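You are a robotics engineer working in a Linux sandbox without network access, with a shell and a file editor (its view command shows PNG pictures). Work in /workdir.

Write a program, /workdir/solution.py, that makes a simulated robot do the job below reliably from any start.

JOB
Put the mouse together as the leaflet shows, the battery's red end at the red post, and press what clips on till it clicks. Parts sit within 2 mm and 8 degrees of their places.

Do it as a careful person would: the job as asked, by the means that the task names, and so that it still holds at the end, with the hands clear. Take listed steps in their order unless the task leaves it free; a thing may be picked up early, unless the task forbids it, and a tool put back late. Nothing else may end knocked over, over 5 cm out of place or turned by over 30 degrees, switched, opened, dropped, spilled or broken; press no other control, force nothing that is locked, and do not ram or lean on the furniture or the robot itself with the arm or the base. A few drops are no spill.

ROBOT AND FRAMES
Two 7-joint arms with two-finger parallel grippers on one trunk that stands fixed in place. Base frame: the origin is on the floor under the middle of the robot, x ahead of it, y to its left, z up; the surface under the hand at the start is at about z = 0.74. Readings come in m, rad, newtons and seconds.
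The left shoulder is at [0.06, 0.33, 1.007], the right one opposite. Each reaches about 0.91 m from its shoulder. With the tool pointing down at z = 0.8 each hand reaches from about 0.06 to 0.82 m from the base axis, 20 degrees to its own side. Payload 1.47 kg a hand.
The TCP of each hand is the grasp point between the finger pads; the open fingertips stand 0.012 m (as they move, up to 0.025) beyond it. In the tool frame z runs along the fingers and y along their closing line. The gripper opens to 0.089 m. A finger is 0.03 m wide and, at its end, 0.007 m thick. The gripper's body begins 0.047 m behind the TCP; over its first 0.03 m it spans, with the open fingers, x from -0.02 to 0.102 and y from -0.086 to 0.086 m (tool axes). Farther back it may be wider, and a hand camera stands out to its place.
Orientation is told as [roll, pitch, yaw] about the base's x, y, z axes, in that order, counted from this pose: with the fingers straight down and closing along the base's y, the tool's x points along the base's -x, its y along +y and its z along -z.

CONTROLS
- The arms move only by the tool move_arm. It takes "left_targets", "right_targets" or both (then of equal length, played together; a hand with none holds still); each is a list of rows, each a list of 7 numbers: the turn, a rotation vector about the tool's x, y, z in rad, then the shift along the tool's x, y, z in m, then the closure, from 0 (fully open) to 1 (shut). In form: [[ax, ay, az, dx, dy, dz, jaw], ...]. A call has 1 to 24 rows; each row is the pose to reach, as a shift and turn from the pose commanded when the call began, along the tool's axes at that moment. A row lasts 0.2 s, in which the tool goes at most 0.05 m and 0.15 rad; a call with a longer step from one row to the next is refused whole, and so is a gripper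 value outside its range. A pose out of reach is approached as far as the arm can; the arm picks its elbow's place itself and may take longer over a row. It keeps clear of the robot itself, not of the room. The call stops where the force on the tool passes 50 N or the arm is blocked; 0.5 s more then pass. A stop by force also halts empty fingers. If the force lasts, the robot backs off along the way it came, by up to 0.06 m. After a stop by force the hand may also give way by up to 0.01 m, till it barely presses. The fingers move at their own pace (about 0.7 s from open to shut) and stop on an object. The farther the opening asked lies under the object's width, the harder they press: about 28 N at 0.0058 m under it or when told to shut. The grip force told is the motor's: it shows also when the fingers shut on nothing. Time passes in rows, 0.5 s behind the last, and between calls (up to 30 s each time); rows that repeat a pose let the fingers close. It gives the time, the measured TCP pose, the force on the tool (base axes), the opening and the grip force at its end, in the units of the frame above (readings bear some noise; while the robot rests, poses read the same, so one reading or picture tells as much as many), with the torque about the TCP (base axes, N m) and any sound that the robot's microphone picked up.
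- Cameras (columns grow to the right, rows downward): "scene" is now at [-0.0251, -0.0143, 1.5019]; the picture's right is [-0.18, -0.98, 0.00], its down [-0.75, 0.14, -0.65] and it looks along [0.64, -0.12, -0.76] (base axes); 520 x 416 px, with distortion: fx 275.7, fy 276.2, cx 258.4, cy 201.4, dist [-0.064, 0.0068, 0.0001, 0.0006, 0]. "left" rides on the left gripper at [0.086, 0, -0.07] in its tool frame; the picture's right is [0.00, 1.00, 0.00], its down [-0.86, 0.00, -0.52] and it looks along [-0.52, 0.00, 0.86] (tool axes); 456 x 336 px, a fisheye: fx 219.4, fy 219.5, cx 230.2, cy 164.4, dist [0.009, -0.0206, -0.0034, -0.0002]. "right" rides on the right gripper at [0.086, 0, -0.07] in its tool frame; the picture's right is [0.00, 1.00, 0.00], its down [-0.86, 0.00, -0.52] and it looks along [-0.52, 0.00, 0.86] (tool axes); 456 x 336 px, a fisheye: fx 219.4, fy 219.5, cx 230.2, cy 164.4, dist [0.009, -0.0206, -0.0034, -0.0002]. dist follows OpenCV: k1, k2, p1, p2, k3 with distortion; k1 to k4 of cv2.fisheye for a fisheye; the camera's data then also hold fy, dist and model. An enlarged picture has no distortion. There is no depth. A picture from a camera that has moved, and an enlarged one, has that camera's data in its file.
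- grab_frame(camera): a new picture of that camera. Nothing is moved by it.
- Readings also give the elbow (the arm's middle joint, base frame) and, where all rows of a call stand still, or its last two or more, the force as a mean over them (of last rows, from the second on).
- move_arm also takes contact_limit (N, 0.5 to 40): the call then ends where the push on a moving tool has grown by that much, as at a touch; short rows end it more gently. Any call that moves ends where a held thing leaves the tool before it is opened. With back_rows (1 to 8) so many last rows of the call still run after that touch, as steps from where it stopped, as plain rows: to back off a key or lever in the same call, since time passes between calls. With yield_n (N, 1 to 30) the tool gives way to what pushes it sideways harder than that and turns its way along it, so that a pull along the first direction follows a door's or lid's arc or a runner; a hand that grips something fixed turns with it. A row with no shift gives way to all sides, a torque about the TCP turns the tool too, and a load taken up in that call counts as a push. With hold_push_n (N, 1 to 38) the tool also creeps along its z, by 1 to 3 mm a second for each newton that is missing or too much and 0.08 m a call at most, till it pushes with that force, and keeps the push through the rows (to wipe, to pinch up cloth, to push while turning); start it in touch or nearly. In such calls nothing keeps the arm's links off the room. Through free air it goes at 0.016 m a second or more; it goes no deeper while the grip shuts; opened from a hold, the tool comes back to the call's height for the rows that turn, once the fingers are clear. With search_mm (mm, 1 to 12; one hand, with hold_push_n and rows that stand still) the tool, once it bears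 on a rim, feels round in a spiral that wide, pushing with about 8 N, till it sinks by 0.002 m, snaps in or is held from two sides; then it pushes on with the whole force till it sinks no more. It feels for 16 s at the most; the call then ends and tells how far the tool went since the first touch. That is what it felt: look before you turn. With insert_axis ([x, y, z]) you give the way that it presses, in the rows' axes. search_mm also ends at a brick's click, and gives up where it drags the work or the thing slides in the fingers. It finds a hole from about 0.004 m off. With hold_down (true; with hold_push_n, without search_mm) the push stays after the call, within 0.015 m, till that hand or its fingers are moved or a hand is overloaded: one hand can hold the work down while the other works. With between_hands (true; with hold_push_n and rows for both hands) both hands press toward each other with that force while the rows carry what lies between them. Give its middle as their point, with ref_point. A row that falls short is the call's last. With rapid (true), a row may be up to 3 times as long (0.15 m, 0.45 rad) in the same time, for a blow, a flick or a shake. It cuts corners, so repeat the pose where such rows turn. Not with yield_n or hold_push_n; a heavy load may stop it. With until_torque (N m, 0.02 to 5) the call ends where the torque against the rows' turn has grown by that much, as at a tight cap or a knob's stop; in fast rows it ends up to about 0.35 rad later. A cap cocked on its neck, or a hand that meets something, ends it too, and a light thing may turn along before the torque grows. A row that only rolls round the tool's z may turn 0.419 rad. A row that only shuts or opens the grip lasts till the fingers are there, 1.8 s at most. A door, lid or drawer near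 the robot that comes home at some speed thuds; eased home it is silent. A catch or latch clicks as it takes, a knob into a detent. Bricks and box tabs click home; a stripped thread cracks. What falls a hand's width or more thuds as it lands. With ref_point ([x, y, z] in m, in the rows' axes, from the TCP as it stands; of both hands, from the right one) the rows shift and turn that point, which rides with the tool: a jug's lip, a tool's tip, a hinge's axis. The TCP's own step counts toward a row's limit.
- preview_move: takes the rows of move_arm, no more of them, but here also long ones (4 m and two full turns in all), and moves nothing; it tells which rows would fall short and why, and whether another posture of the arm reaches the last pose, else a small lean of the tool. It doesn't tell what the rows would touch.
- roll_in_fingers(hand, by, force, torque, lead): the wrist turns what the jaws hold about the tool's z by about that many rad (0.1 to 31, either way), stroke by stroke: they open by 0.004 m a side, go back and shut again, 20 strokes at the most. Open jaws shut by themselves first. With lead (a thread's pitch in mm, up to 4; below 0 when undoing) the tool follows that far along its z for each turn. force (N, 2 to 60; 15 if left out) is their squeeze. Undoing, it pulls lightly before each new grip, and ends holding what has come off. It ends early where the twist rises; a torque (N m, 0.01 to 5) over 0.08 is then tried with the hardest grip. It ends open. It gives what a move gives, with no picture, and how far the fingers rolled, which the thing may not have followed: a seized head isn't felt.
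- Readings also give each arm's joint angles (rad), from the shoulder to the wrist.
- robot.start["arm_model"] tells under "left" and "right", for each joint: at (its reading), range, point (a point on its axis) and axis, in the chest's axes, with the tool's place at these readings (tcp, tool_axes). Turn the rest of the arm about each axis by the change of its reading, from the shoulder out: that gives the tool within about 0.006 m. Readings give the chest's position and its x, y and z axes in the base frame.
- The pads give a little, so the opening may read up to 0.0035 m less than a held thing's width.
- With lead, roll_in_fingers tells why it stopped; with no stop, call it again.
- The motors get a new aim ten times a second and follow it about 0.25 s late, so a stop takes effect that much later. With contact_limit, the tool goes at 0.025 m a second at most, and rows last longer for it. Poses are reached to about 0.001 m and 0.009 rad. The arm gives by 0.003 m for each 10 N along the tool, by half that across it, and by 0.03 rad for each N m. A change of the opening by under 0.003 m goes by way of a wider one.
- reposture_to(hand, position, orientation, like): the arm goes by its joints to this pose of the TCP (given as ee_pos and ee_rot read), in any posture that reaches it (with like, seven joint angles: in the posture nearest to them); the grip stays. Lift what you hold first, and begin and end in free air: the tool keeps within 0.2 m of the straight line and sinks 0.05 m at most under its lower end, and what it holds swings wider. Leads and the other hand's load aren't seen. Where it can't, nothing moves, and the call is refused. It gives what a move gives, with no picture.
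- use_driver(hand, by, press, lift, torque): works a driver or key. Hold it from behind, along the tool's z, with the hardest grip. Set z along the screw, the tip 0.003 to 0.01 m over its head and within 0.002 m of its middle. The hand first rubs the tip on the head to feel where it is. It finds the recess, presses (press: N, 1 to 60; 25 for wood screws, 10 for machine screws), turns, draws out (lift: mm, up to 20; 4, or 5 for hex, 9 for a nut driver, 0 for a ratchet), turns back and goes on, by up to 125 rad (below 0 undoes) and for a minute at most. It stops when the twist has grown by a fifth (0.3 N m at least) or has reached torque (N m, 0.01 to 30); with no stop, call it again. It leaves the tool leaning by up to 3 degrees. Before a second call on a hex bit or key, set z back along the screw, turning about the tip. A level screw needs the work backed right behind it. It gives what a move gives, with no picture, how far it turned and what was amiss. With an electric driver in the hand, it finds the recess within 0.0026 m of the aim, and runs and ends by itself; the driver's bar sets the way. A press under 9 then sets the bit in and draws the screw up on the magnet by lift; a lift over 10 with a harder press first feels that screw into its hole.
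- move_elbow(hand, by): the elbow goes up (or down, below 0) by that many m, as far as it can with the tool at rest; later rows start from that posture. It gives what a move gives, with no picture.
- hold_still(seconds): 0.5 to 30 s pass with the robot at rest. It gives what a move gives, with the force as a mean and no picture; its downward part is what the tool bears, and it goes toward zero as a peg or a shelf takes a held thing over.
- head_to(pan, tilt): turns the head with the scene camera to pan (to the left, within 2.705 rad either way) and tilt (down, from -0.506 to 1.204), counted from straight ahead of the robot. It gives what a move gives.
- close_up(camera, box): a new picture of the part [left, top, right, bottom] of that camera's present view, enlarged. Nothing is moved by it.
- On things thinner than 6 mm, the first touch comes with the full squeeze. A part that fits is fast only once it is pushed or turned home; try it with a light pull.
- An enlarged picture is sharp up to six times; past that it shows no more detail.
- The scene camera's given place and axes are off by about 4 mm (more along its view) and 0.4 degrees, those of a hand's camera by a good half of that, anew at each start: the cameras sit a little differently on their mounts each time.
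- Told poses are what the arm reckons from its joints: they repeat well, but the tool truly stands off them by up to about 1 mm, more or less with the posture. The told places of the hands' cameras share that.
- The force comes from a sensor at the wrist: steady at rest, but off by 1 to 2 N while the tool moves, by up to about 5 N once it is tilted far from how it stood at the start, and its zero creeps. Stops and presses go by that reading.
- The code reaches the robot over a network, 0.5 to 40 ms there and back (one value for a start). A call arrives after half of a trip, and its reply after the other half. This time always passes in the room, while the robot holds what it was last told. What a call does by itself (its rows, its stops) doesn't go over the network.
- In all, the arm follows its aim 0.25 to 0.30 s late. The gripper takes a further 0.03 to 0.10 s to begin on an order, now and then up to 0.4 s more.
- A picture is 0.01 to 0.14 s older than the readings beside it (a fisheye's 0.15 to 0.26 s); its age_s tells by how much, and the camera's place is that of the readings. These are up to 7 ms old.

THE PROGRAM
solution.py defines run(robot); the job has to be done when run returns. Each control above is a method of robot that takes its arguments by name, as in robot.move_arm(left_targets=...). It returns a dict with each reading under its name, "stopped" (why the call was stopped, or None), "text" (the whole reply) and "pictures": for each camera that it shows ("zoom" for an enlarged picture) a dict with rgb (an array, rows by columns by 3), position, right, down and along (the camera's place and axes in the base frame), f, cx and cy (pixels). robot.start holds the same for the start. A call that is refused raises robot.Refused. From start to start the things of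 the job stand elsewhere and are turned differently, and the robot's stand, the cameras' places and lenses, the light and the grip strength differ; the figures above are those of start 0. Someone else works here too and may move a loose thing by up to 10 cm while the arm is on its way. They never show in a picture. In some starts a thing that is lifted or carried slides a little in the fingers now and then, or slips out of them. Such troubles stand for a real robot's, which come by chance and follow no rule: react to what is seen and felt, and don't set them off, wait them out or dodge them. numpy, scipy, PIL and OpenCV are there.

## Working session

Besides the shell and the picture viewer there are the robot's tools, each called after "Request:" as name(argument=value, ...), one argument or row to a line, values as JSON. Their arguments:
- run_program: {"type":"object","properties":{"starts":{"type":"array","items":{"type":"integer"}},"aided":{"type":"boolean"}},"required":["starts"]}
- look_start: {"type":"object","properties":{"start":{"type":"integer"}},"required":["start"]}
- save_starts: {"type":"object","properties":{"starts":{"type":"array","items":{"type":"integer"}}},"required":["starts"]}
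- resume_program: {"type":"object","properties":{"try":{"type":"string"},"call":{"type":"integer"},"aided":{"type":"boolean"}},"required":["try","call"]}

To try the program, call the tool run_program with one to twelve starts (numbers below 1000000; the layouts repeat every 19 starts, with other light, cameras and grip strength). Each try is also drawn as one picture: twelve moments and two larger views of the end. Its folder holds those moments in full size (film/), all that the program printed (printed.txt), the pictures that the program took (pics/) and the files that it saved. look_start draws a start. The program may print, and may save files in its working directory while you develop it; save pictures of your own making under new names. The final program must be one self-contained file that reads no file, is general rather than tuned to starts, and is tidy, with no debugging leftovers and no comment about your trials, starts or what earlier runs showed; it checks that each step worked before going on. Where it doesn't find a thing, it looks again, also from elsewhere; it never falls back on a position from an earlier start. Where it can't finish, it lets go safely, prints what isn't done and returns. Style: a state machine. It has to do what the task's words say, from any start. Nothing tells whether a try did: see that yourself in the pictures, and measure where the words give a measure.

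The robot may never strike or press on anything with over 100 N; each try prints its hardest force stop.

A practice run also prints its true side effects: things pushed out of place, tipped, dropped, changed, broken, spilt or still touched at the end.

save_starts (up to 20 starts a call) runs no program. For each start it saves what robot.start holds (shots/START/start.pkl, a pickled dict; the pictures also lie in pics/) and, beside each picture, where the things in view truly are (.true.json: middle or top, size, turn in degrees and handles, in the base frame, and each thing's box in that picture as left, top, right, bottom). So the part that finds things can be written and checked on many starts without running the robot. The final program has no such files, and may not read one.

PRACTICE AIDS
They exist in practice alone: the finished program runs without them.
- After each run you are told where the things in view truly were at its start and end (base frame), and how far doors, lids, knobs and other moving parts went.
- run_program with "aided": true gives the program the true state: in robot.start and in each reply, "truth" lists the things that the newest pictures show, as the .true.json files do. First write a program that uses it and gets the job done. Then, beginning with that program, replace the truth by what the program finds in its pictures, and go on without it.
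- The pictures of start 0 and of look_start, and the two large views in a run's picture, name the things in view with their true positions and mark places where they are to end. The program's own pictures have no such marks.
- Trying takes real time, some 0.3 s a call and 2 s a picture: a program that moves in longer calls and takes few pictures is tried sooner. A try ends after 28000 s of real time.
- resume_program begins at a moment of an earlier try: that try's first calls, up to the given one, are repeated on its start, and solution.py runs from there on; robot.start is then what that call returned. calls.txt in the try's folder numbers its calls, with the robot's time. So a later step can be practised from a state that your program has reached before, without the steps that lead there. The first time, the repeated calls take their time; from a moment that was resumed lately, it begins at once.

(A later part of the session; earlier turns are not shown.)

View /workdir/pics/m.png

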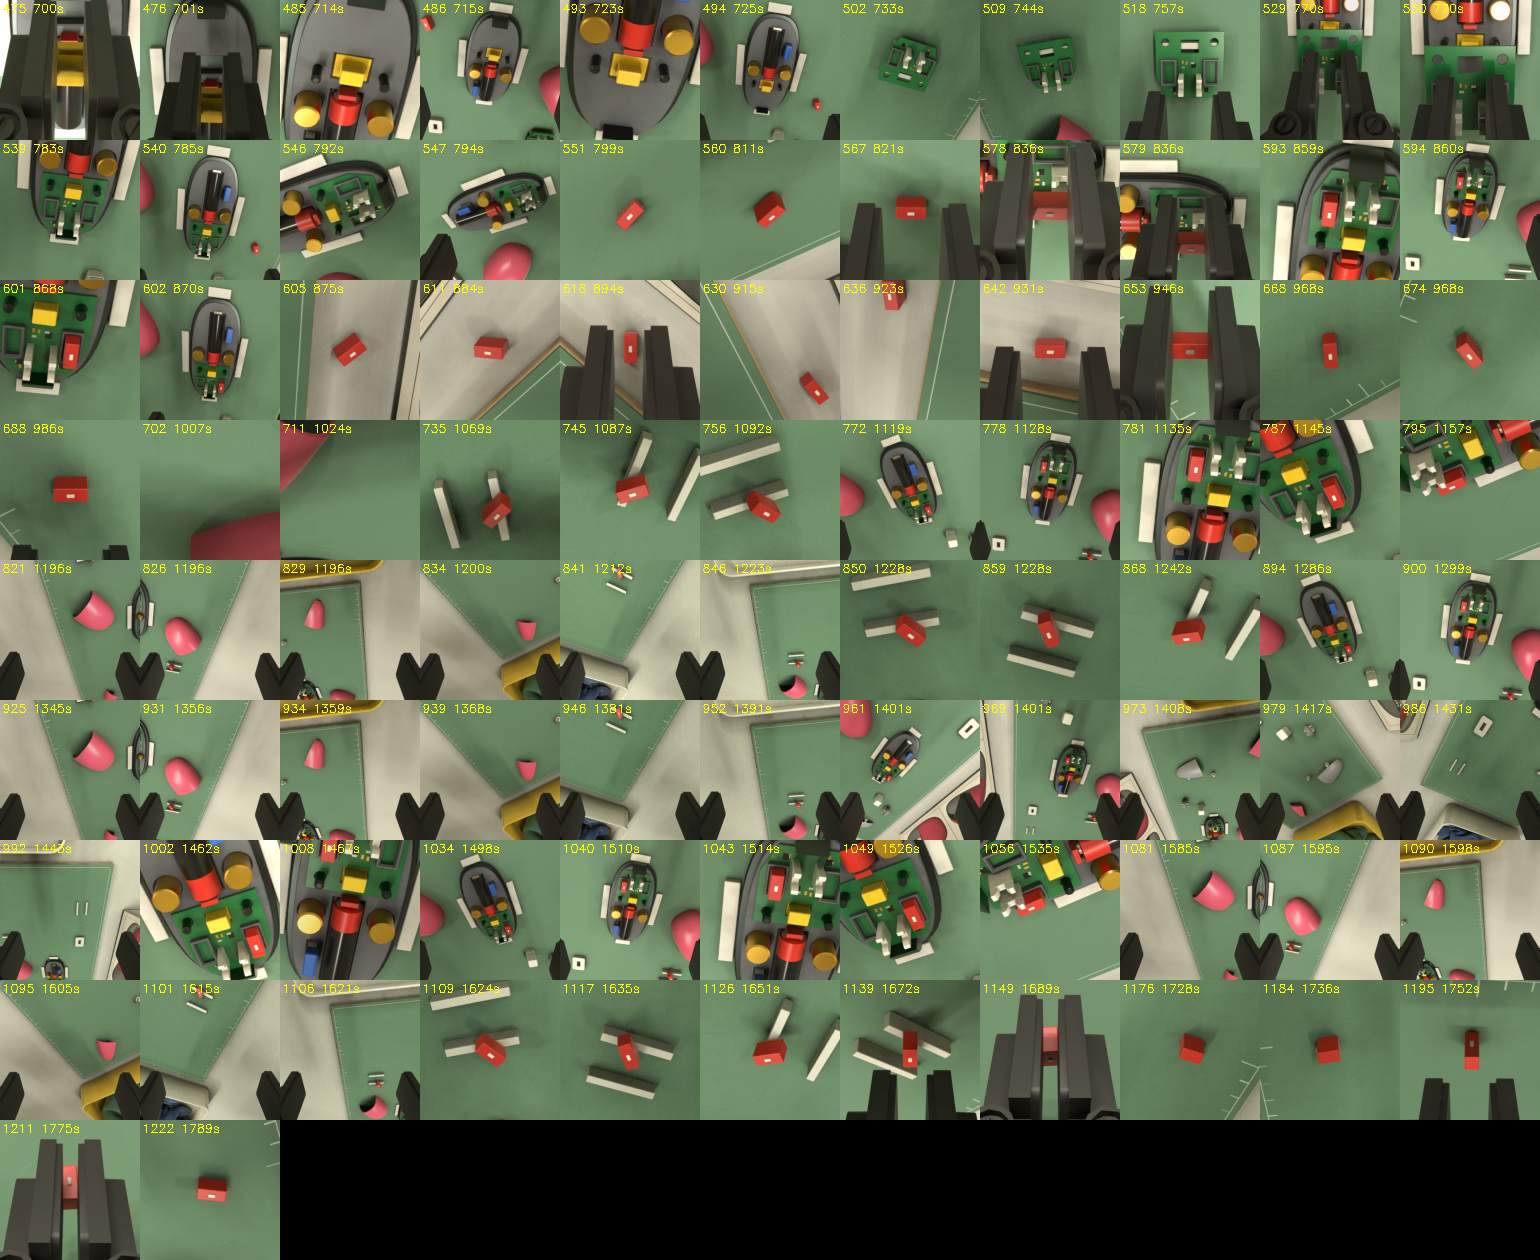

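```bash
cd /workdir && cmp solution.py dev/final_042.py && echo same && wc src/*.py solution.py && ls
```

```text
same
   252   1363  10204 src/a_geometry.py
   236   2042  14986 src/b_models.py
   255   1596  13050 src/c_arm.py
   296   1982  15474 src/d_vision.py
   267   1774  15409 src/e_world.py
   349   2214  19715 src/f_looking.py
   302   2281  19158 src/g_planner.py
   185   1192  10271 src/h_hands.py
   261   1242  11786 src/i_job.py
     4      3     44 src/j_run.py
  2407  15689 130097 solution.py
  4814  31378 260194 total
__pycache__
dev
pics
runs
shots
solution.py
src
start0
tools_truth.py
```

```bash
cd /workdir && cat src/e_world.py src/f_looking.py
```

```text
# ---------------------------------------------------------------- the table and what lies on it

TABLE = 740.
ROAM = 150.  # how far from the mat a part is looked for


class Thing:
    """A part or a fixture; the pose of a part is None while it is not known where it is."""

    def __init__(self, kind, pose=None):
        self.kind, self.pose = kind, pose
        self.seated, self.absent = False, []  # whether it is part of the mouse, and where it was looked for in vain

    @property
    def middle(self):
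        return apply(self.pose, self.kind.mesh.centre)


def inside(points, box, grown=0.):
    x, y = points[..., 0], points[..., 1]
    return (x > box[0] - grown) & (x < box[1] + grown) & (y > box[2] - grown) & (y < box[3] + grown)


class World:
    """What is known of the table.  The station is the frame of the mouse, with its origin on the mat."""

    def __init__(self, station, leaflet):
        self.station, self.leaflet = station, leaflet
        self.base, self.board = Thing(BASE, station), Thing(PROJECT_BOARD, station)
        self.fixtures = [self.base] + [Thing(kind, station @ pose) for kind, pose in STANDS]
        self.parts = []
        baskets = [block(*box, -MAT_HEIGHT, BASKET_HEIGHT) for box in BASKETS]
        shirts = [block(*np.add(box, (25, -25, 25, -25)), BASKET_HEIGHT, SHIRT_HEIGHT) for box in BASKETS]
        self.furniture = Mesh(baskets + shirts)
        self.furniture_cloud = np.vstack([self.furniture.cloud(6), PROJECT_BOARD.cloud,
                                          apply(leaflet @ LEAFLET_LEAN, LEAFLET.cloud(5))])

    def things(self, but=None):
        return [thing for thing in self.fixtures + self.parts if thing is not but and thing.pose is not None]

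    def screens(self, but=None):
        furniture = [(PROJECT_BOARD.mesh, self.board.pose), (self.furniture, self.station), (LEAFLET, self.leaflet_pose)]
        return furniture + [(thing.kind.mesh, thing.pose) for thing in self.things(but)]

    @property
    def leaflet_pose(self):
        return self.station @ self.leaflet @ LEAFLET_LEAN

    def obstacles(self, about, but=None, fine=0., far=400.):
        """Points on the things and the furniture round a place; within the fine distance they lie close together."""
        clouds = [apply(self.station, self.furniture_cloud)]
        for thing in self.things(but):
            clouds.append(apply(thing.pose, thing.kind.sparse))
            if np.linalg.norm(thing.middle - about) < fine + thing.kind.mesh.radius:
                points = apply(thing.pose, thing.kind.cloud)
                clouds.append(points[np.linalg.norm(points - about, axis=1) < fine])
        points = np.vstack(clouds)
        return points[np.linalg.norm(points - about, axis=1) < far]

    def room(self, pose, boxes, points):
        """How far some boxes, given in the frame of a pose, stay from the points and from the furniture under them."""
        corners = apply(pose, corners_of(boxes))
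        least = (corners[:, 2] - self.ground(corners)).min()
        local = apply(inverse(pose), points[points[:, 2] > corners[:, 2].min() - least])
        local = local[((local > boxes[:, 0].min(0) - least) & (local < boxes[:, 1].max(0) + least)).all(1)]
        for low, high in boxes:
            least = min(least, np.linalg.norm(np.maximum(np.maximum(low - local, local - high), 0), axis=1).min(initial=least))
        return least

    def correct(self, change):
        self.station = change @ self.station
        for thing in [self.board, *self.things()]:
            thing.pose = change @ thing.pose

    @property
    def mouse(self):
        return [self.base] + [part for part in self.parts if part.seated]

    def neighbours(self, part, within):
        """The loose parts that come so near to a part, the nearest first."""
        tree = cKDTree(apply(part.pose, part.kind.sparse))
        gaps = {other: tree.query(apply(other.pose, other.kind.sparse))[0].min()
                for other in self.parts if other is not part and other.pose is not None and not other.seated}
        return sorted((other for other in gaps if gaps[other] < within), key=gaps.get)

    def floor(self, points, grown=0.):
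        """The height of the mat or the table under the points."""
        return self.station[2, 3] - MAT_HEIGHT * ~inside(apply(inverse(self.station), points), MAT, grown)

    def ground(self, points):
        """The height of the furniture under the points: mat, table, baskets, leaflet and the wall beside them."""
        local = apply(inverse(self.station), points)
        height = -MAT_HEIGHT * ~inside(local, MAT)
        for basket in BASKETS:
            height = np.where(inside(local, basket, -25), SHIRT_HEIGHT, np.where(inside(local, basket, -3), BASKET_HEIGHT, height))
        height = np.where(local[..., 0] > TABLE_END, 2000, height)
        local = apply(inverse(self.leaflet), local)
        slope = np.minimum(local[..., 1] * np.tan(LEAFLET_SLOPE), LEAFLET_LENGTH * np.sin(LEAFLET_SLOPE)) - MAT_HEIGHT + 3
        behind = inside(local, (-LEAFLET_WIDTH / 2, LEAFLET_WIDTH / 2, 0, LEAFLET_LENGTH))
        return self.station[2, 3] + np.where(behind, slope, height)

    def gap_under(self, kind, pose, doubt=0.):
        """How far a part is above the floor, as little as the doubt about the mat's rim allows."""
        points = apply(pose, kind.sparse)
        return np.clip(0, *((points[:, 2] - self.floor(points, grown)).min() for grown in (doubt, -doubt)))

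    def relief(self, points):
        """The height of the floor under the points, or of the mouse where they are over it."""
        def cells(points):
            return tuple(np.moveaxis(np.clip((points - self.base.middle)[..., :2] / 2 + 45, 0, 89).astype(int), -1, 0))

        cloud, heights = np.vstack([apply(thing.pose, thing.kind.cloud) for thing in self.mouse]), np.zeros((90, 90))
        np.maximum.at(heights, cells(cloud), cloud[:, 2])
        return np.maximum(heights[cells(points)], self.floor(points))

    def laid(self, kind, view, pixel, attitude):
        """The poses in which a part, seen at a pixel, rests on the table, the mat or the mouse."""
        height = self.station[2, 3] - ((kind.mesh.hull - kind.mesh.centre) @ attitude[2]).min()
        origins = np.array([view.on_level(pixel, height + level) for level in np.arange(-MAT_HEIGHT, 37)]) - attitude @ kind.mesh.centre
        points = origins[:, None] + kind.sparse @ attitude.T
        near_mouse = np.linalg.norm(origins - self.base.middle, axis=1).min() < 120
        gaps = np.abs([(points[..., 2] - under(points)).min(1) for under in (self.floor, self.relief)[:1 + near_mouse]])
        return [frame(attitude, origin) for origin in origins[(gaps < gaps.min(1, keepdims=True) + 0.1).any(0)]]

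    def clashes(self, part, pose):
        """Whether a part at this pose would be well inside of the furniture or of another thing."""
        points = apply(pose, part.kind.sparse)
        near = [thing for thing in self.things(part)
                if np.linalg.norm(thing.middle - points.mean(0)) < thing.kind.mesh.radius + part.kind.mesh.radius]
        under = np.maximum(self.ground(points), self.relief(points) if self.base in near else 0)
        return (under > points[:, 2] + 4).mean() > 0.2 or any(
            (thing.kind.depth(apply(inverse(thing.pose), points)) > -1).mean() > 0.5 for thing in near if thing not in self.mouse)

    def open_ground(self, view, shown):
        """A mask of where a picture shows the mat or the table round it, and no things but those to be shown."""
        pixels = np.mgrid[:view.size[0]:4, :view.size[1]:4].T + 1.5
        level = self.station[2, 3]
        free = inside(apply(inverse(self.station), view.on_level(pixels, level)), MAT, ROAM)
        for height in (0, BASKET_HEIGHT - 1):
            free &= self.ground(view.on_level(pixels, level + height)) < level + max(height, 25)
        mask = cv2.resize(free.astype('f4'), tuple(view.size), interpolation=cv2.INTER_NEAREST)
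        for thing in self.things():
            if thing not in shown and view.within(view.pixels(thing.middle), -200):
                outline = cv2.convexHull(view.pixels(apply(thing.pose, thing.kind.mesh.hull)).astype('i4'))
                cv2.polylines(cv2.fillPoly(mask, [outline], 0), [outline], True, 0, 3)
        return mask

    def guesses(self, part, views, pixels, downs, keep=8):
        """Poses of a part that is seen near one of these pixels of the first view, the likeliest first."""
        kind, view, screens = part.kind, views[0], self.screens(part)
        turns = attitudes(kind, downs)
        found = sorted((entry for pixel in pixels for entry in match(
            kind, view, pixel, self.floor(view.on_level(pixel, self.station[2, 3])), turns)[:8 * keep]), key=lambda e: -e[0])
        poses = []
        for _, attitude, pixel in found:
            if len(poses) < keep:
                poses += [pose for pose in self.laid(kind, view, pixel, attitude)
                          if not any(kind.alike(pose, other) for other in poses) and not self.clashes(part, pose)]
        return ranked(self.refined(kind, pose, views, screens) for pose in poses)

    def search(self, part, views, pixels, enough, known=()):
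        """Guesses of a part's pose: first as it would rest on the flat and, if none is good enough, turned any way."""
        kind = part.kind
        twins = [thing.pose for thing in self.things(part) if thing.kind is kind]

        def own(guesses):
            return ranked(guess for guess in guesses if all(kind.apart(guess.pose, twin)[0] > 4 for twin in twins))

        guesses = own([*(self.refined(kind, pose, views, self.screens(part)) for pose in known),
                       *self.guesses(part, views, pixels, kind.downs)])
        if not guesses or guesses[0].score < enough:
            guesses = own(guesses + self.guesses(part, views, pixels, all_round(70), keep=16))
        return own(self.polished(part, views, guesses)) if guesses and (len(views) > 1 or guesses[0].score < 2.5) else guesses

    def rested(self, part, pose, views):
        """The pose, squared up if the part rests flat on one of its sides, and set on the floor if it is nearly there."""
        kind, screens = part.kind, self.screens(part)
        pose = fit(kind.mesh, kind.levelled(pose), views, (1, 1, 1, 0.05, 0.05, 0.05), (4, 3, 3), screens, kind.paints)
        tilt = turn_between(pose[:3, :3] @ kind.side_down(pose), -EZ)
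        if np.linalg.norm(tilt) * kind.mesh.radius < 0.7:
            pose = twisted(pose, tilt, apply(pose, kind.mesh.centre))
            pose = fit(kind.mesh, pose, views, (1, 1, 1, 1e-4, 1e-4, 0.05), (3, 3), screens, kind.paints)
        gap = self.gap_under(kind, pose, 1.)
        return moved(pose, -gap * EZ) if abs(gap) < 1.2 else pose

    def polished(self, part, views, guesses):
        """The guesses with those that come of nudging the best one or turning it by quarter turns."""
        kind, screens, view = part.kind, self.screens(part), views[0]
        for variants in (quarter_turns, nudges, nudges):
            best, poses = guesses[0], []
            for pose in variants(kind, best.pose):
                if len(views) == 1:
                    middle = apply(pose, kind.mesh.centre)
                    pose = min(self.laid(kind, view, view.pixels(middle), pose[:3, :3]),
                               key=lambda laid: np.linalg.norm(laid[:3, 3] - pose[:3, 3]))
                poses.append(pose)
            guesses = ranked([*guesses, *(self.refined(kind, pose, views, screens) for pose in poses)])
            if variants is nudges and guesses[0].score < best.score + 0.2:
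                break
        return guesses

    @staticmethod
    def refined(kind, pose, views, screens):
        blur = kind.mesh.radius * views[0].scale(apply(pose, kind.mesh.centre)) / COARSE_RADIUS
        reaches = [int(max(3, k * blur)) for k in (4, 3, 2, 1, 0)]
        play = (3, 3, 0.5 if len(views) == 1 else 3, 0.1, 0.1, 0.3)
        return judge(kind, fit(kind.mesh, pose, views, play, reaches, screens, kind.paints), views, screens)


def ranked(guesses):
    return sorted(guesses, key=lambda guess: -guess.score)


def quarter_turns(kind, pose):
    """The other poses in which a part fills nearly the same box."""
    size, poses = np.ptp(kind.mesh.hull, axis=0), [pose]
    for matrix in Rotation.create_group('O').as_matrix():
        other = pose @ twisted(np.eye(4), rotvec(matrix), kind.mesh.centre)
        if np.abs(np.log(np.abs(matrix) @ size / size)).max() < 0.5 and not any(kind.alike(other, known) for known in poses):
            poses.append(other)
    return poses[1:]


def nudges(kind, pose):
    size, middle = np.ptp(kind.mesh.hull, axis=0), apply(pose, kind.mesh.centre)
    return [other for k, axis in enumerate(pose[:3, :3].T) for way in (1, -1)
            for other in (moved(pose, way * axis * (1 + size[k] / 6)), twisted(pose, way * axis * 0.3, middle))]


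def board_in(view):
    """The station as the outline of the green mat tells it, or None."""
    mask = cv2.morphologyEx(mat_pixels(view.rgb).astype('u1'), cv2.MORPH_OPEN, np.ones((3, 3)))
    contours = cv2.findContours(mask, cv2.RETR_EXTERNAL, cv2.CHAIN_APPROX_NONE)[0]
    for contour in sorted(contours, key=cv2.contourArea, reverse=True)[:3]:
        rim = view.on_level(contour[:, 0], TABLE + MAT_HEIGHT)
        middle, (length, width), angle = cv2.minAreaRect(rim[:, :2].astype('f4'))
        if length < width:
            length, width, angle = width, length, angle + 90
        if abs(length - MAT[1] + MAT[0]) < 40 and abs(width - MAT[3] + MAT[2]) < 40:
            stations = [shift(*middle, TABLE + MAT_HEIGHT) @ turn(EZ, (angle + way) * DEG) @ shift(y=-(MAT[2] + MAT[3]) / 2)
                        for way in (0, 180)]
            dark = [sampled(view.paint('black'), view.pixels(apply(station, BASE.sparse))[None]).mean() for station in stations]
            filled = cv2.fillPoly(np.zeros_like(view.rgb), [cv2.convexHull(contour)], (99, 99, 99))
            station = fit(Mesh([block(*MAT, -0.5, 0)]), stations[np.argmax(dark)], [View(filled, view.focal, view.centre, view.pose)],
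                          play=(20, 20, 20, 0.01, 0.01, 0.05), reaches=(16, 10, 5), wobble=0.01)
            return fit(STATION, station, [view], play=(5, 5, 5, 0.01, 0.01, 0.01), reaches=(4, 4, 3, 3), wobble=0.01)
    return None


def leaflet_in(view, station):
    """Where the foot of the leaflet stands, in the station's frame."""
    maps = view.edge_maps()
    places = np.array(list(itertools.product(np.arange(-220, 220, 2.), np.arange(MAT[3], 230, 1.5), [0])))
    best = -1, None
    for yaw in np.arange(-8, 8.1, 0.7) * DEG:
        pose = station @ shift(y=160) @ turn(EZ, yaw) @ LEAFLET_LEAN
        points, tangents, _ = LEAFLET.outline(apply(inverse(pose), view.eye), 30 / view.focal)
        points, tangents = points[points[:, 1] < 70], tangents[points[:, 1] < 70]
        normals = view.project(pose, points, tangents)[1]
        pixels = view.pixels(apply(pose, points) + (places[:, None] - [0, 160, 0]) @ station[:3, :3].T)
< truncated lines 263-369 >
...ctures of the head's camera."""
        pictures = [self.enlarged('scene', box) for box in boxes]
        focal = min(picture['f'] for picture in pictures)
        spans = [((np.array([[0, 0], p['rgb'].shape[1::-1]]) - [p['cx'], p['cy']]) * focal / p['f']) for p in pictures]
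        low, high = np.min(spans, (0, 1)), np.max(spans, (0, 1))
        rgb = np.zeros((*(high - low).astype(int)[::-1], 3), 'u1')
        for picture, span in zip(pictures, spans):
            mapping = np.c_[np.eye(2) * focal / picture['f'], span[0] - low]
            cv2.warpAffine(picture['rgb'], mapping, rgb.shape[1::-1], rgb, cv2.INTER_CUBIC, cv2.BORDER_TRANSPARENT)
        return View(self.balanced('scene', rgb), focal, -low, self.scene_fix @ camera_pose(pictures[0]))

    def head_to(self, pan, tilt):
        self.rig.call('head_to', pan=float(pan), tilt=float(tilt))
        self.rig.call('hold_still', seconds=1.)

    def hand_view(self, arm, point, half):
        """An enlarged picture from a hand at rest, of so many millimetres to each side of a point."""
        camera, lens = arm.pose @ arm.mount, arm.lens
        seen = apply(inverse(camera), point)
        angle = np.arctan2(np.linalg.norm(seen[:2]), seen[2])
        bent = angle * (1 + sum(k * angle ** (2 * n + 2) for n, k in enumerate(lens['dist'])))
        size = np.array(lens['rgb'].shape[1::-1])
        reach = np.clip(lens['f'] * np.arctan2(half, np.linalg.norm(seen)), size[0] / 2 * lens['f'] / SHARPEST, 150)
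        pixel = np.clip([lens['cx'], lens['cy']] + lens['f'] * bent * unit(seen[:2]), reach, size - reach)
        picture = self.enlarged(arm.side, [*(pixel - reach), *(pixel + reach)])
        return View(self.balanced(arm.side, picture['rgb']), picture['f'], (picture['cx'], picture['cy']), camera,
                    [(FINGER, pose) for pose in finger_poses(arm.pose, arm.opening)])

    def viewpoints(self, arm, target, points, but, distance):
        """Poses from which a hand sees a target, each with the share of the points that are in plain view."""
        world, poses = self.pilot.world, []
        outward = np.cross(unit((target - arm.shoulder) * [1, 1, 0]), EZ)
        for heading, lean, aside in itertools.product(np.arange(12) * 30 * DEG, (0, 17, 34), (0, -20)):
            axes = tool_axes(arm.bearing(target) + heading + 15 * DEG, outward * lean * DEG)
            ray = axes @ rot(EY * -aside * DEG) @ MOUNT[:3, 2]
            if -ray[2] > np.cos(55 * DEG):
                poses.append(frame(axes, target - distance * ray - axes @ MOUNT[:3, 3]))
        obstacles, screens, found = world.obstacles(target), world.screens(but), []
        for pose, reached in zip(poses, arm.solve(poses)[1]):
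            if reached and arm.slack(pose) > 8 and world.room(pose, arm.boxes(pose, FULL_OPENING), obstacles) > 15:
                fingers = [(FINGER, finger) for finger in finger_poses(pose, FULL_OPENING)]
                found.append((pose, visible(points, apply(pose, MOUNT[:3, 3]), screens + fingers).mean()))
        return found

    def tour(self, arm, target, points, but, half, distance=175.):
        """Views of a target, one after the other, each from a direction as new as can be had."""
        options, rays = self.viewpoints(arm, target, points, but, distance), []

        def merit(option):
            pose, share = option
            ray, (lean, spin) = unit(target - apply(pose, MOUNT[:3, 3])), arm.attitude(pose)
            novelty = min([1.] + [np.arccos(min(ray @ other, 1)) for other in rays])
            return 3 * share + 3 * novelty - 2 * abs(ray[2] + 0.8) - np.linalg.norm(lean) - 0.15 * abs(spin - arm.spin)

        while options:
            pose = options.pop(int(np.argmax([merit(option) for option in options])))[0]
            arm.jaw = FULL_OPENING
            self.pilot.travel(arm, pose, rest=5)
            rays.append(unit(target - apply(pose, MOUNT[:3, 3])))
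            yield self.hand_view(arm, target, half)

    def calibrate(self, arm):
        """Finds how a hand's camera sits, from views of the base and of its own fingers."""
        world = self.pilot.world
        tour = self.tour(arm, world.base.middle, apply(world.base.pose, BASE.sparse[::9]), world.base, 72)
        views = list(itertools.islice(tour, 4))
        if len(views) < 3:
            raise Failure(f'the {arm.side} hand cannot see the base')
        sights = [(view, BASE.mesh, None) for view in views]
        for opening in (60, 24):
            self.pilot.travel(arm, arm.within_reach(moved(arm.aim, 20 * EZ)))
            arm.set_jaw(opening, rest=5)
            view = self.hand_view(arm, apply(arm.pose, (0, 0, tip_of(opening) - 10)), opening / 2 + 14)
            sights += [(view, FINGER, finger) for finger in finger_poses(arm.pose, arm.opening)]
        base, change = fit_mount(sights, world.base.pose, world.screens(world.base))
        arm.mount = arm.mount @ change
        if min(judge(BASE, base, [view]).score for view in views) < 0:
            arm.mount = MOUNT
            raise Failure(f'the {arm.side} camera does not show the base as expected')
        if self.calibrated:
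            arm.bias = world.base.pose[:3, 3] - base[:3, 3]
            arm.aim = moved(arm.aim, arm.bias)
        else:
            level = frame(rot(turn_between(base[:3, 2], EZ)) @ base[:3, :3], base[:3, 3])
            self.scene_fix = level @ inverse(world.station) @ self.scene_fix
            world.correct(level @ inverse(world.station))
        self.calibrated.append(arm)


class Scout:
    """Finds the station and the parts: roughly with the head's camera, then closely with a hand's."""

    ORDER = CIRCUIT_BOARD, WHEEL, PALM_SHELL, BATTERY, PINK_COVER, GREY_COVER, RECEIVER, LENS, WEIGHT, SWITCH, BUTTON

    def __init__(self, rig, pilot, eyes):
        self.rig, self.pilot, self.eyes, self.world = rig, pilot, eyes, None
        self.lens, self.glances = rig.readings['pictures']['scene'], []

    def find_station(self):
        """Turns the head to the project board; the world as that shows it, and the view."""
        size = np.array(self.lens['rgb'].shape[1::-1])
        for pan, tilt in itertools.product((0, -0.5, 0.5), (0.87, 0.65)):
            self.eyes.head_to(pan, tilt)
            station = board_in(self.eyes.scene_view([(*0.15 * size, *0.85 * size)]))
            if station is not None:
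                self.eyes.head_to(np.arctan2(station[1, 3], station[0, 3]), tilt)
                view = self.overview(station, 80)
                station = board_in(view)
                if station is not None:
                    self.world = self.pilot.world = World(station, leaflet_in(view, station))
                    return view
        raise Failure('the project board is not to be seen')

    def overview(self, station, margin):
        """A sharp view of the mat and of so much of the table round it."""
        camera = self.eyes.scene_fix @ camera_pose(self.rig.call('grab_frame', camera='scene')['pictures']['scene'])
        corners = list(itertools.product((MAT[0] - margin, MAT[1] + margin), (MAT[2] - margin, MAT[3] + margin), [0]))
        seen = apply(inverse(camera) @ station, corners)
        size, tile = np.array(self.lens['rgb'].shape[1::-1]), self.lens['f'] * np.array([0.33, 0.264])
        pixels = np.clip([self.lens['cx'], self.lens['cy']] + self.lens['f'] * seen[:, :2] / seen[:, 2:], 0, size)
        low, high = pixels.min(0), pixels.max(0)
        lines = [np.linspace(a, b - t, int(np.ceil((b - a - t) / (0.88 * t))) + 1) for a, b, t in zip(low, high, tile)]
        return self.eyes.scene_view([(*corner, *(corner + tile)) for corner in itertools.product(*lines)])

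    def survey(self, parts, view):
        """Gives each of the parts its likeliest pose in a view from the head."""
        world = self.world
        view.discount(PROJECT_BOARD.mesh, world.station)
        view.discount(LEAFLET, world.leaflet_pose)
        for part in parts:
            part.pose = None
        for part in sorted(parts, key=lambda part: self.ORDER.index(part.kind)):
            kind, mask = part.kind, world.open_ground(view, [part])
            if kind in ON_STANDS and not part.absent:
                part.pose = world.station @ ON_STANDS[kind]
                continue
            for spot in part.absent:
                cv2.circle(mask, view.pixels(spot).astype(int), int(kind.mesh.radius * view.scale(spot)), 0, -1)
            pixels = hot_spots(kind, view, view.scale(world.station[:3, 3]), mask, 8)
            guesses = world.search(part, [view], pixels, 1.5)
            part.pose = guesses[0].pose if guesses else None

    def look_round(self, part, places, half, seat):
        """Gives a part its likeliest pose in views that the hands take of some places; it may lie on the mouse."""
        world, guesses = self.world, []
        for place in places:
            tour = self.eyes.tour(self.pilot.nearest_arm(place), place, place[None] + 40 * EZ, part, half, 120 + half)
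            views = list(itertools.islice(tour, 2))
            for view in views:
                view.discount(PROJECT_BOARD.mesh, world.station)
            if views:
                pixels = hot_spots(part.kind, views[0], views[0].scale(place), world.open_ground(views[0], [part, *world.mouse]), 6)
                guesses = ranked(guesses + world.search(part, views, pixels, 1.5, [seat]))
            if guesses and guesses[0].score > 2:
                break
        part.pose = guesses[0].pose if guesses and guesses[0].score > 0.5 else None

    def locate(self, part):
        """Looks at a part from near by, and from several sides; whether it was where it was thought to be."""
        world, kind, middle = self.world, part.kind, part.middle
        views, guesses = [], [Guess(part.pose, 0.)]
        tour = self.eyes.tour(self.pilot.nearest_arm(middle), middle, apply(part.pose, kind.sparse[::5]), part, kind.mesh.radius + 22)
        for view in itertools.islice(tour, 4):
            view.discount(PROJECT_BOARD.mesh, world.station)
            views.insert(0, view)
            if len(views) > 1:
                pixels = [view.pixels(middle), *hot_spots(kind, view, view.scale(middle), world.open_ground(view, [part]), 3)]
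                guesses = world.search(part, views, pixels, 1.5, [guess.pose for guess in guesses[:3]])
                if not guesses or guesses[0].score < 0.5 * len(views) - 1.5:
                    break
                rival = max([guess.score for guess in guesses if not kind.alike(guess.pose, guesses[0].pose)], default=-9)
                if guesses[0].score > max(2.2 - 0.4 * len(views), rival + 1.2 - 0.3 * len(views)):
                    part.pose = world.rested(part, guesses[0].pose, views)
                    return True
        part.absent.append(middle)
        return False

    def glance(self, arm):
        """A view of the whole mouse from where a hand is, its pose set right by the base, and by how much that was turned."""
        base = self.world.base
        view = self.eyes.hand_view(arm, base.middle, 72)
        seen = fit(BARE_BASE, base.pose, [view], (1, 1, 1, 1e-4, 1e-4, 0.02), (10, 10, 7, 5, 3, 3), self.world.screens(base))
        view.pose = base.pose @ inverse(seen) @ view.pose
        return view, rotvec(inverse(base.pose) @ seen)[2]

    def inspect(self, part, seat):
        """Looks at a part that should be in its seat; whether it is seen there or a little above.

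        The base has some play between its blocks, so the mouse is turned as these views show it.
        """
        world, kind, middle = self.world, part.kind, apply(seat, part.kind.mesh.centre)
        poses = [part.pose] + [moved(seat, height * EZ) for height in (0, 2.5, 5)]
        arm, views, turns, self.glances, seen = self.pilot.nearest_arm(middle), [], [], [], False
        for view in itertools.islice(self.eyes.tour(arm, middle, apply(seat, kind.sparse[::5]), part, kind.mesh.radius + 14), 4):
            glance, angle = self.glance(arm)
            view.pose = glance.pose
            for record, entry in ((views, view), (turns, angle), (self.glances, glance)):
                record.append(entry)
            if len(views) > 1:
                best = ranked(world.refined(kind, pose, views, world.screens(part)) for pose in poses)[0]
                if best.score > 2.2 - 0.5 * len(views):
                    part.pose, seen = best.pose, True
                    break
        pivot = world.base.pose[:3, 3]
        for thing in {part, *world.mouse, *self.glances}:
            thing.pose = twisted(thing.pose, np.median(turns or 0) * EZ, pivot)
        return seen

    def astray(self, part):
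        """Whether the latest glances show plainly that a part has left its place."""
        if len(self.glances) < 2:
            return False
        seen = self.world.refined(part.kind, part.pose, self.glances, self.world.screens(part))
        distance, angle = part.kind.apart(seen.pose, part.pose)
        return seen.score < -1.2 or seen.score > 1.5 and (distance > 2 or angle > 8 * DEG)


def camera_pose(picture):
    axes = np.array([picture['right'], picture['down'], picture['along']]).T
    return frame(Rotation.from_matrix(axes).as_matrix(), 1000 * np.array(picture['position']))


def fit_mount(sights, base, screens):
    """The pose of the base and the change of a camera's mount that fit views of the base and of the fingers."""
    spreads = np.r_[20, 20, 20, 0.002, 0.002, 0.02, 4, 4, 4, 0.01, 0.01, 0.01, np.full(3 * len(sights), 0.15)]
    drift, mount = np.zeros(len(spreads)), np.eye(4)
    drift[12:] = np.ravel([slide(view, mesh, base, (), 14) if pose is None else slide(view, mesh, pose, view.screens, 4)
                           for view, mesh, pose in sights])
    for reach in (7, 6, 5, 4, 3, 3):
        found = []
        for k, (view, mesh, finger) in enumerate(sights):
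            own = slice(12 + 3 * k, 15 + 3 * k)
            trace = view.trace(mesh, moved(base if finger is None else finger, drift[own]), screens if finger is None else (), reach)
            if trace is None:
                continue
            rows = np.zeros((len(trace.points), len(spreads)))
            rows[:, own] = pull = view.sensitivity(trace)
            if finger is None:
                rows[:, :6] = np.c_[pull, np.cross(trace.points - base[:3, 3], pull)]
            rows[:, 6:12] = -np.c_[pull @ view.pose[:3, :3], np.cross(trace.points - view.eye, pull) @ view.pose[:3, :3]]
            found.append((rows, trace.offsets, trace.strengths * trace.shares))
        change = robust_step(*map(np.concatenate, zip(*found)), spreads, drift, 0.3 * reach)
        base, drift = moved(twisted(base, change[3:6], base[:3, 3]), change[:3]), drift + change
        step = frame(rot(change[9:12]), change[6:9])
        mount = mount @ step
        for view in {view for view, _, _ in sights}:
            view.pose = view.pose @ step
    return base, mount
```

```bash
cd /workdir && sed -n 255,270p src/e_world.py; sed -n 1,105p src/f_looking.py
```

```text
    places = np.array(list(itertools.product(np.arange(-220, 220, 2.), np.arange(MAT[3], 230, 1.5), [0])))
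    best = -1, None
    for yaw in np.arange(-8, 8.1, 0.7) * DEG:
        pose = station @ shift(y=160) @ turn(EZ, yaw) @ LEAFLET_LEAN
        points, tangents, _ = LEAFLET.outline(apply(inverse(pose), view.eye), 30 / view.focal)
        points, tangents = points[points[:, 1] < 70], tangents[points[:, 1] < 70]
        normals = view.project(pose, points, tangents)[1]
        pixels = view.pixels(apply(pose, points) + (places[:, None] - [0, 160, 0]) @ station[:3, :3].T)
        x, y = np.clip(np.round(pixels).astype(int), 0, view.size - 1).transpose(2, 0, 1)
        scores = (maps[sixteenths(normals) % 8, y, x] * view.within(pixels)).sum(1)
        if scores.max() > best[0]:
            best = scores.max(), shift(*places[scores.argmax()]) @ turn(EZ, yaw)
    return best[1]


# ---------------------------------------------------------------- getting about and looking

CRUISE = 110.  # height of the TCP over the mat between two places
# Ways round: how high they go, how far back toward the shoulder and whether the tool is turned upright.
DETOURS = (), (CRUISE - 30,), (CRUISE,), (CRUISE, 0, True), (CRUISE, 70), (CRUISE + 50,), (CRUISE + 50, 140), (CRUISE + 50, 140, True)
SHARPEST = 1316.  # focal length beyond which an enlarged picture of a hand camera shows no more


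class Pilot:
    """Moves the hands through free air, one at a time."""

    def __init__(self, rig):
        self.rig, self.world, self.out = rig, None, None

    def parking(self, arm):
        return arm.posed(np.multiply(PARKING, (1, arm.sign, 1)), np.zeros(3), -0.6 * arm.sign)

    def start(self):
        """Opens the hands and takes the arms aside, into their natural postures."""
        for arm in self.rig.arms:
            arm.jaw = FULL_OPENING
            arm.glide(arm.way(arm.aim, self.parking(arm), arm.spin))
            self.straighten(arm)

    def straighten(self, arm):
        natural = arm.solve(arm.aim)[0][0]
        if np.abs(natural - arm.reading('joint angles')).max() > 0.25:
            self.rig.call('reposture_to', hand=arm.side, position=arm.reading('ee_pos').tolist(),
                          orientation=arm.reading('ee_rot').tolist(), like=natural.tolist())
            arm.aim = arm.pose

    def park(self):
        if self.out:
            self.travel(self.out, self.parking(self.out))
            self.straighten(self.out)
            self.out = None

    def route(self, arm, start, goal, opening, load=()):
        """Poses from one place in free air to another that keep the hand and its load clear of everything, or None."""
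        points = self.world.obstacles(self.world.station[:3, 3], far=900)

        def room(pose):
            return self.world.room(pose, np.array([*arm.boxes(pose, opening), *load]), points)

        def lifted(pose, height, back=0., upright=False):
            (lean, spin), place = arm.attitude(pose), pose[:3, 3]
            place = place + max(self.world.station[2, 3] + height - place[2], 0) * EZ + back * unit((arm.shoulder - place) * [1, 1, 0])
            return arm.within_reach(arm.posed(place, lean * (not upright), spin))

        def wanted(pose):
            return min(20, *(min(free, 0.6 * free) - 1 + 0.1 * max(np.linalg.norm(pose[:3, 3] - place) - 20, 0) for place, free in ends))

        ends, best = [(pose[:3, 3], room(pose)) for pose in (start, goal)], (0.4, None)
        for detour in DETOURS:
            stops = [start, *([lifted(start, detour[0]), lifted(start, *detour), lifted(goal, *detour), lifted(goal, detour[0])]
                              if detour else []), goal]
            poses = [pose for a, b in zip(stops, stops[1:]) if np.abs(a - b).max() > 1e-6 for pose in arm.way(a, b)]
            poses = [arm.within_reach(pose, 4) for pose in poses[:-1]] + [goal]
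            if all(room(pose) > wanted(pose) for pose in [*poses, *(blend(a, b, 0.5) for a, b in zip([start, *poses], poses))]):
                best = max(best, (arm.solve(poses)[1].mean(), poses), key=lambda entry: entry[0])
                if best[0] > 0.85:
                    break
        return best[1]

    def nearest_arm(self, point):
        return min(self.rig.arms, key=lambda arm: np.linalg.norm(point - arm.shoulder) - 40 * (arm is self.out))

    def travel(self, arm, goal, load=(), rest=0):
        if self.out is not arm:
            self.park()
        self.out = arm
        if not load and arm.jaw < arm.opening - 3:
            arm.go(arm.aim)
        poses = self.route(arm, arm.aim, goal, max(arm.jaw, arm.opening), load)
        if poses is None:
            raise Failure(f'no clear way for the {arm.side} hand')
        arm.glide(poses, rest)


class Eyes:
    """Takes the pictures."""

    def __init__(self, rig, pilot):
        self.rig, self.pilot, self.mats = rig, pilot, collections.defaultdict(list)
        self.scene_fix, self.calibrated = np.eye(4), []

    def enlarged(self, camera, box):
        return self.rig.call('close_up', camera=camera, box=[float(edge) for edge in box])['pictures']['zoom']

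    def balanced(self, camera, rgb):
        """The picture as it would be in a standard light, going by the mat's colour in it or in the earlier ones."""
        mat, seen = mat_pixels(rgb), self.mats[camera]
        if mat.mean() > 0.08:
            seen.append(np.median(rgb[mat], axis=0))
        usual = np.median(seen or [MAT_COLOUR], axis=0)
        plausible = mat.mean() > 0.08 and np.abs(np.log(seen[-1] / usual)).max() < 0.3
        return (rgb * MAT_COLOUR / (seen[-1] if plausible else usual)).astype('f4')

    def scene_view(self, boxes):
        """One view made of enlarged pictures of the head's camera."""
        pictures = [self.enlarged('scene', box) for box in boxes]
        focal = min(picture['f'] for picture in pictures)
        spans = [((np.array([[0, 0], p['rgb'].shape[1::-1]]) - [p['cx'], p['cy']]) * focal / p['f']) for p in pictures]
```

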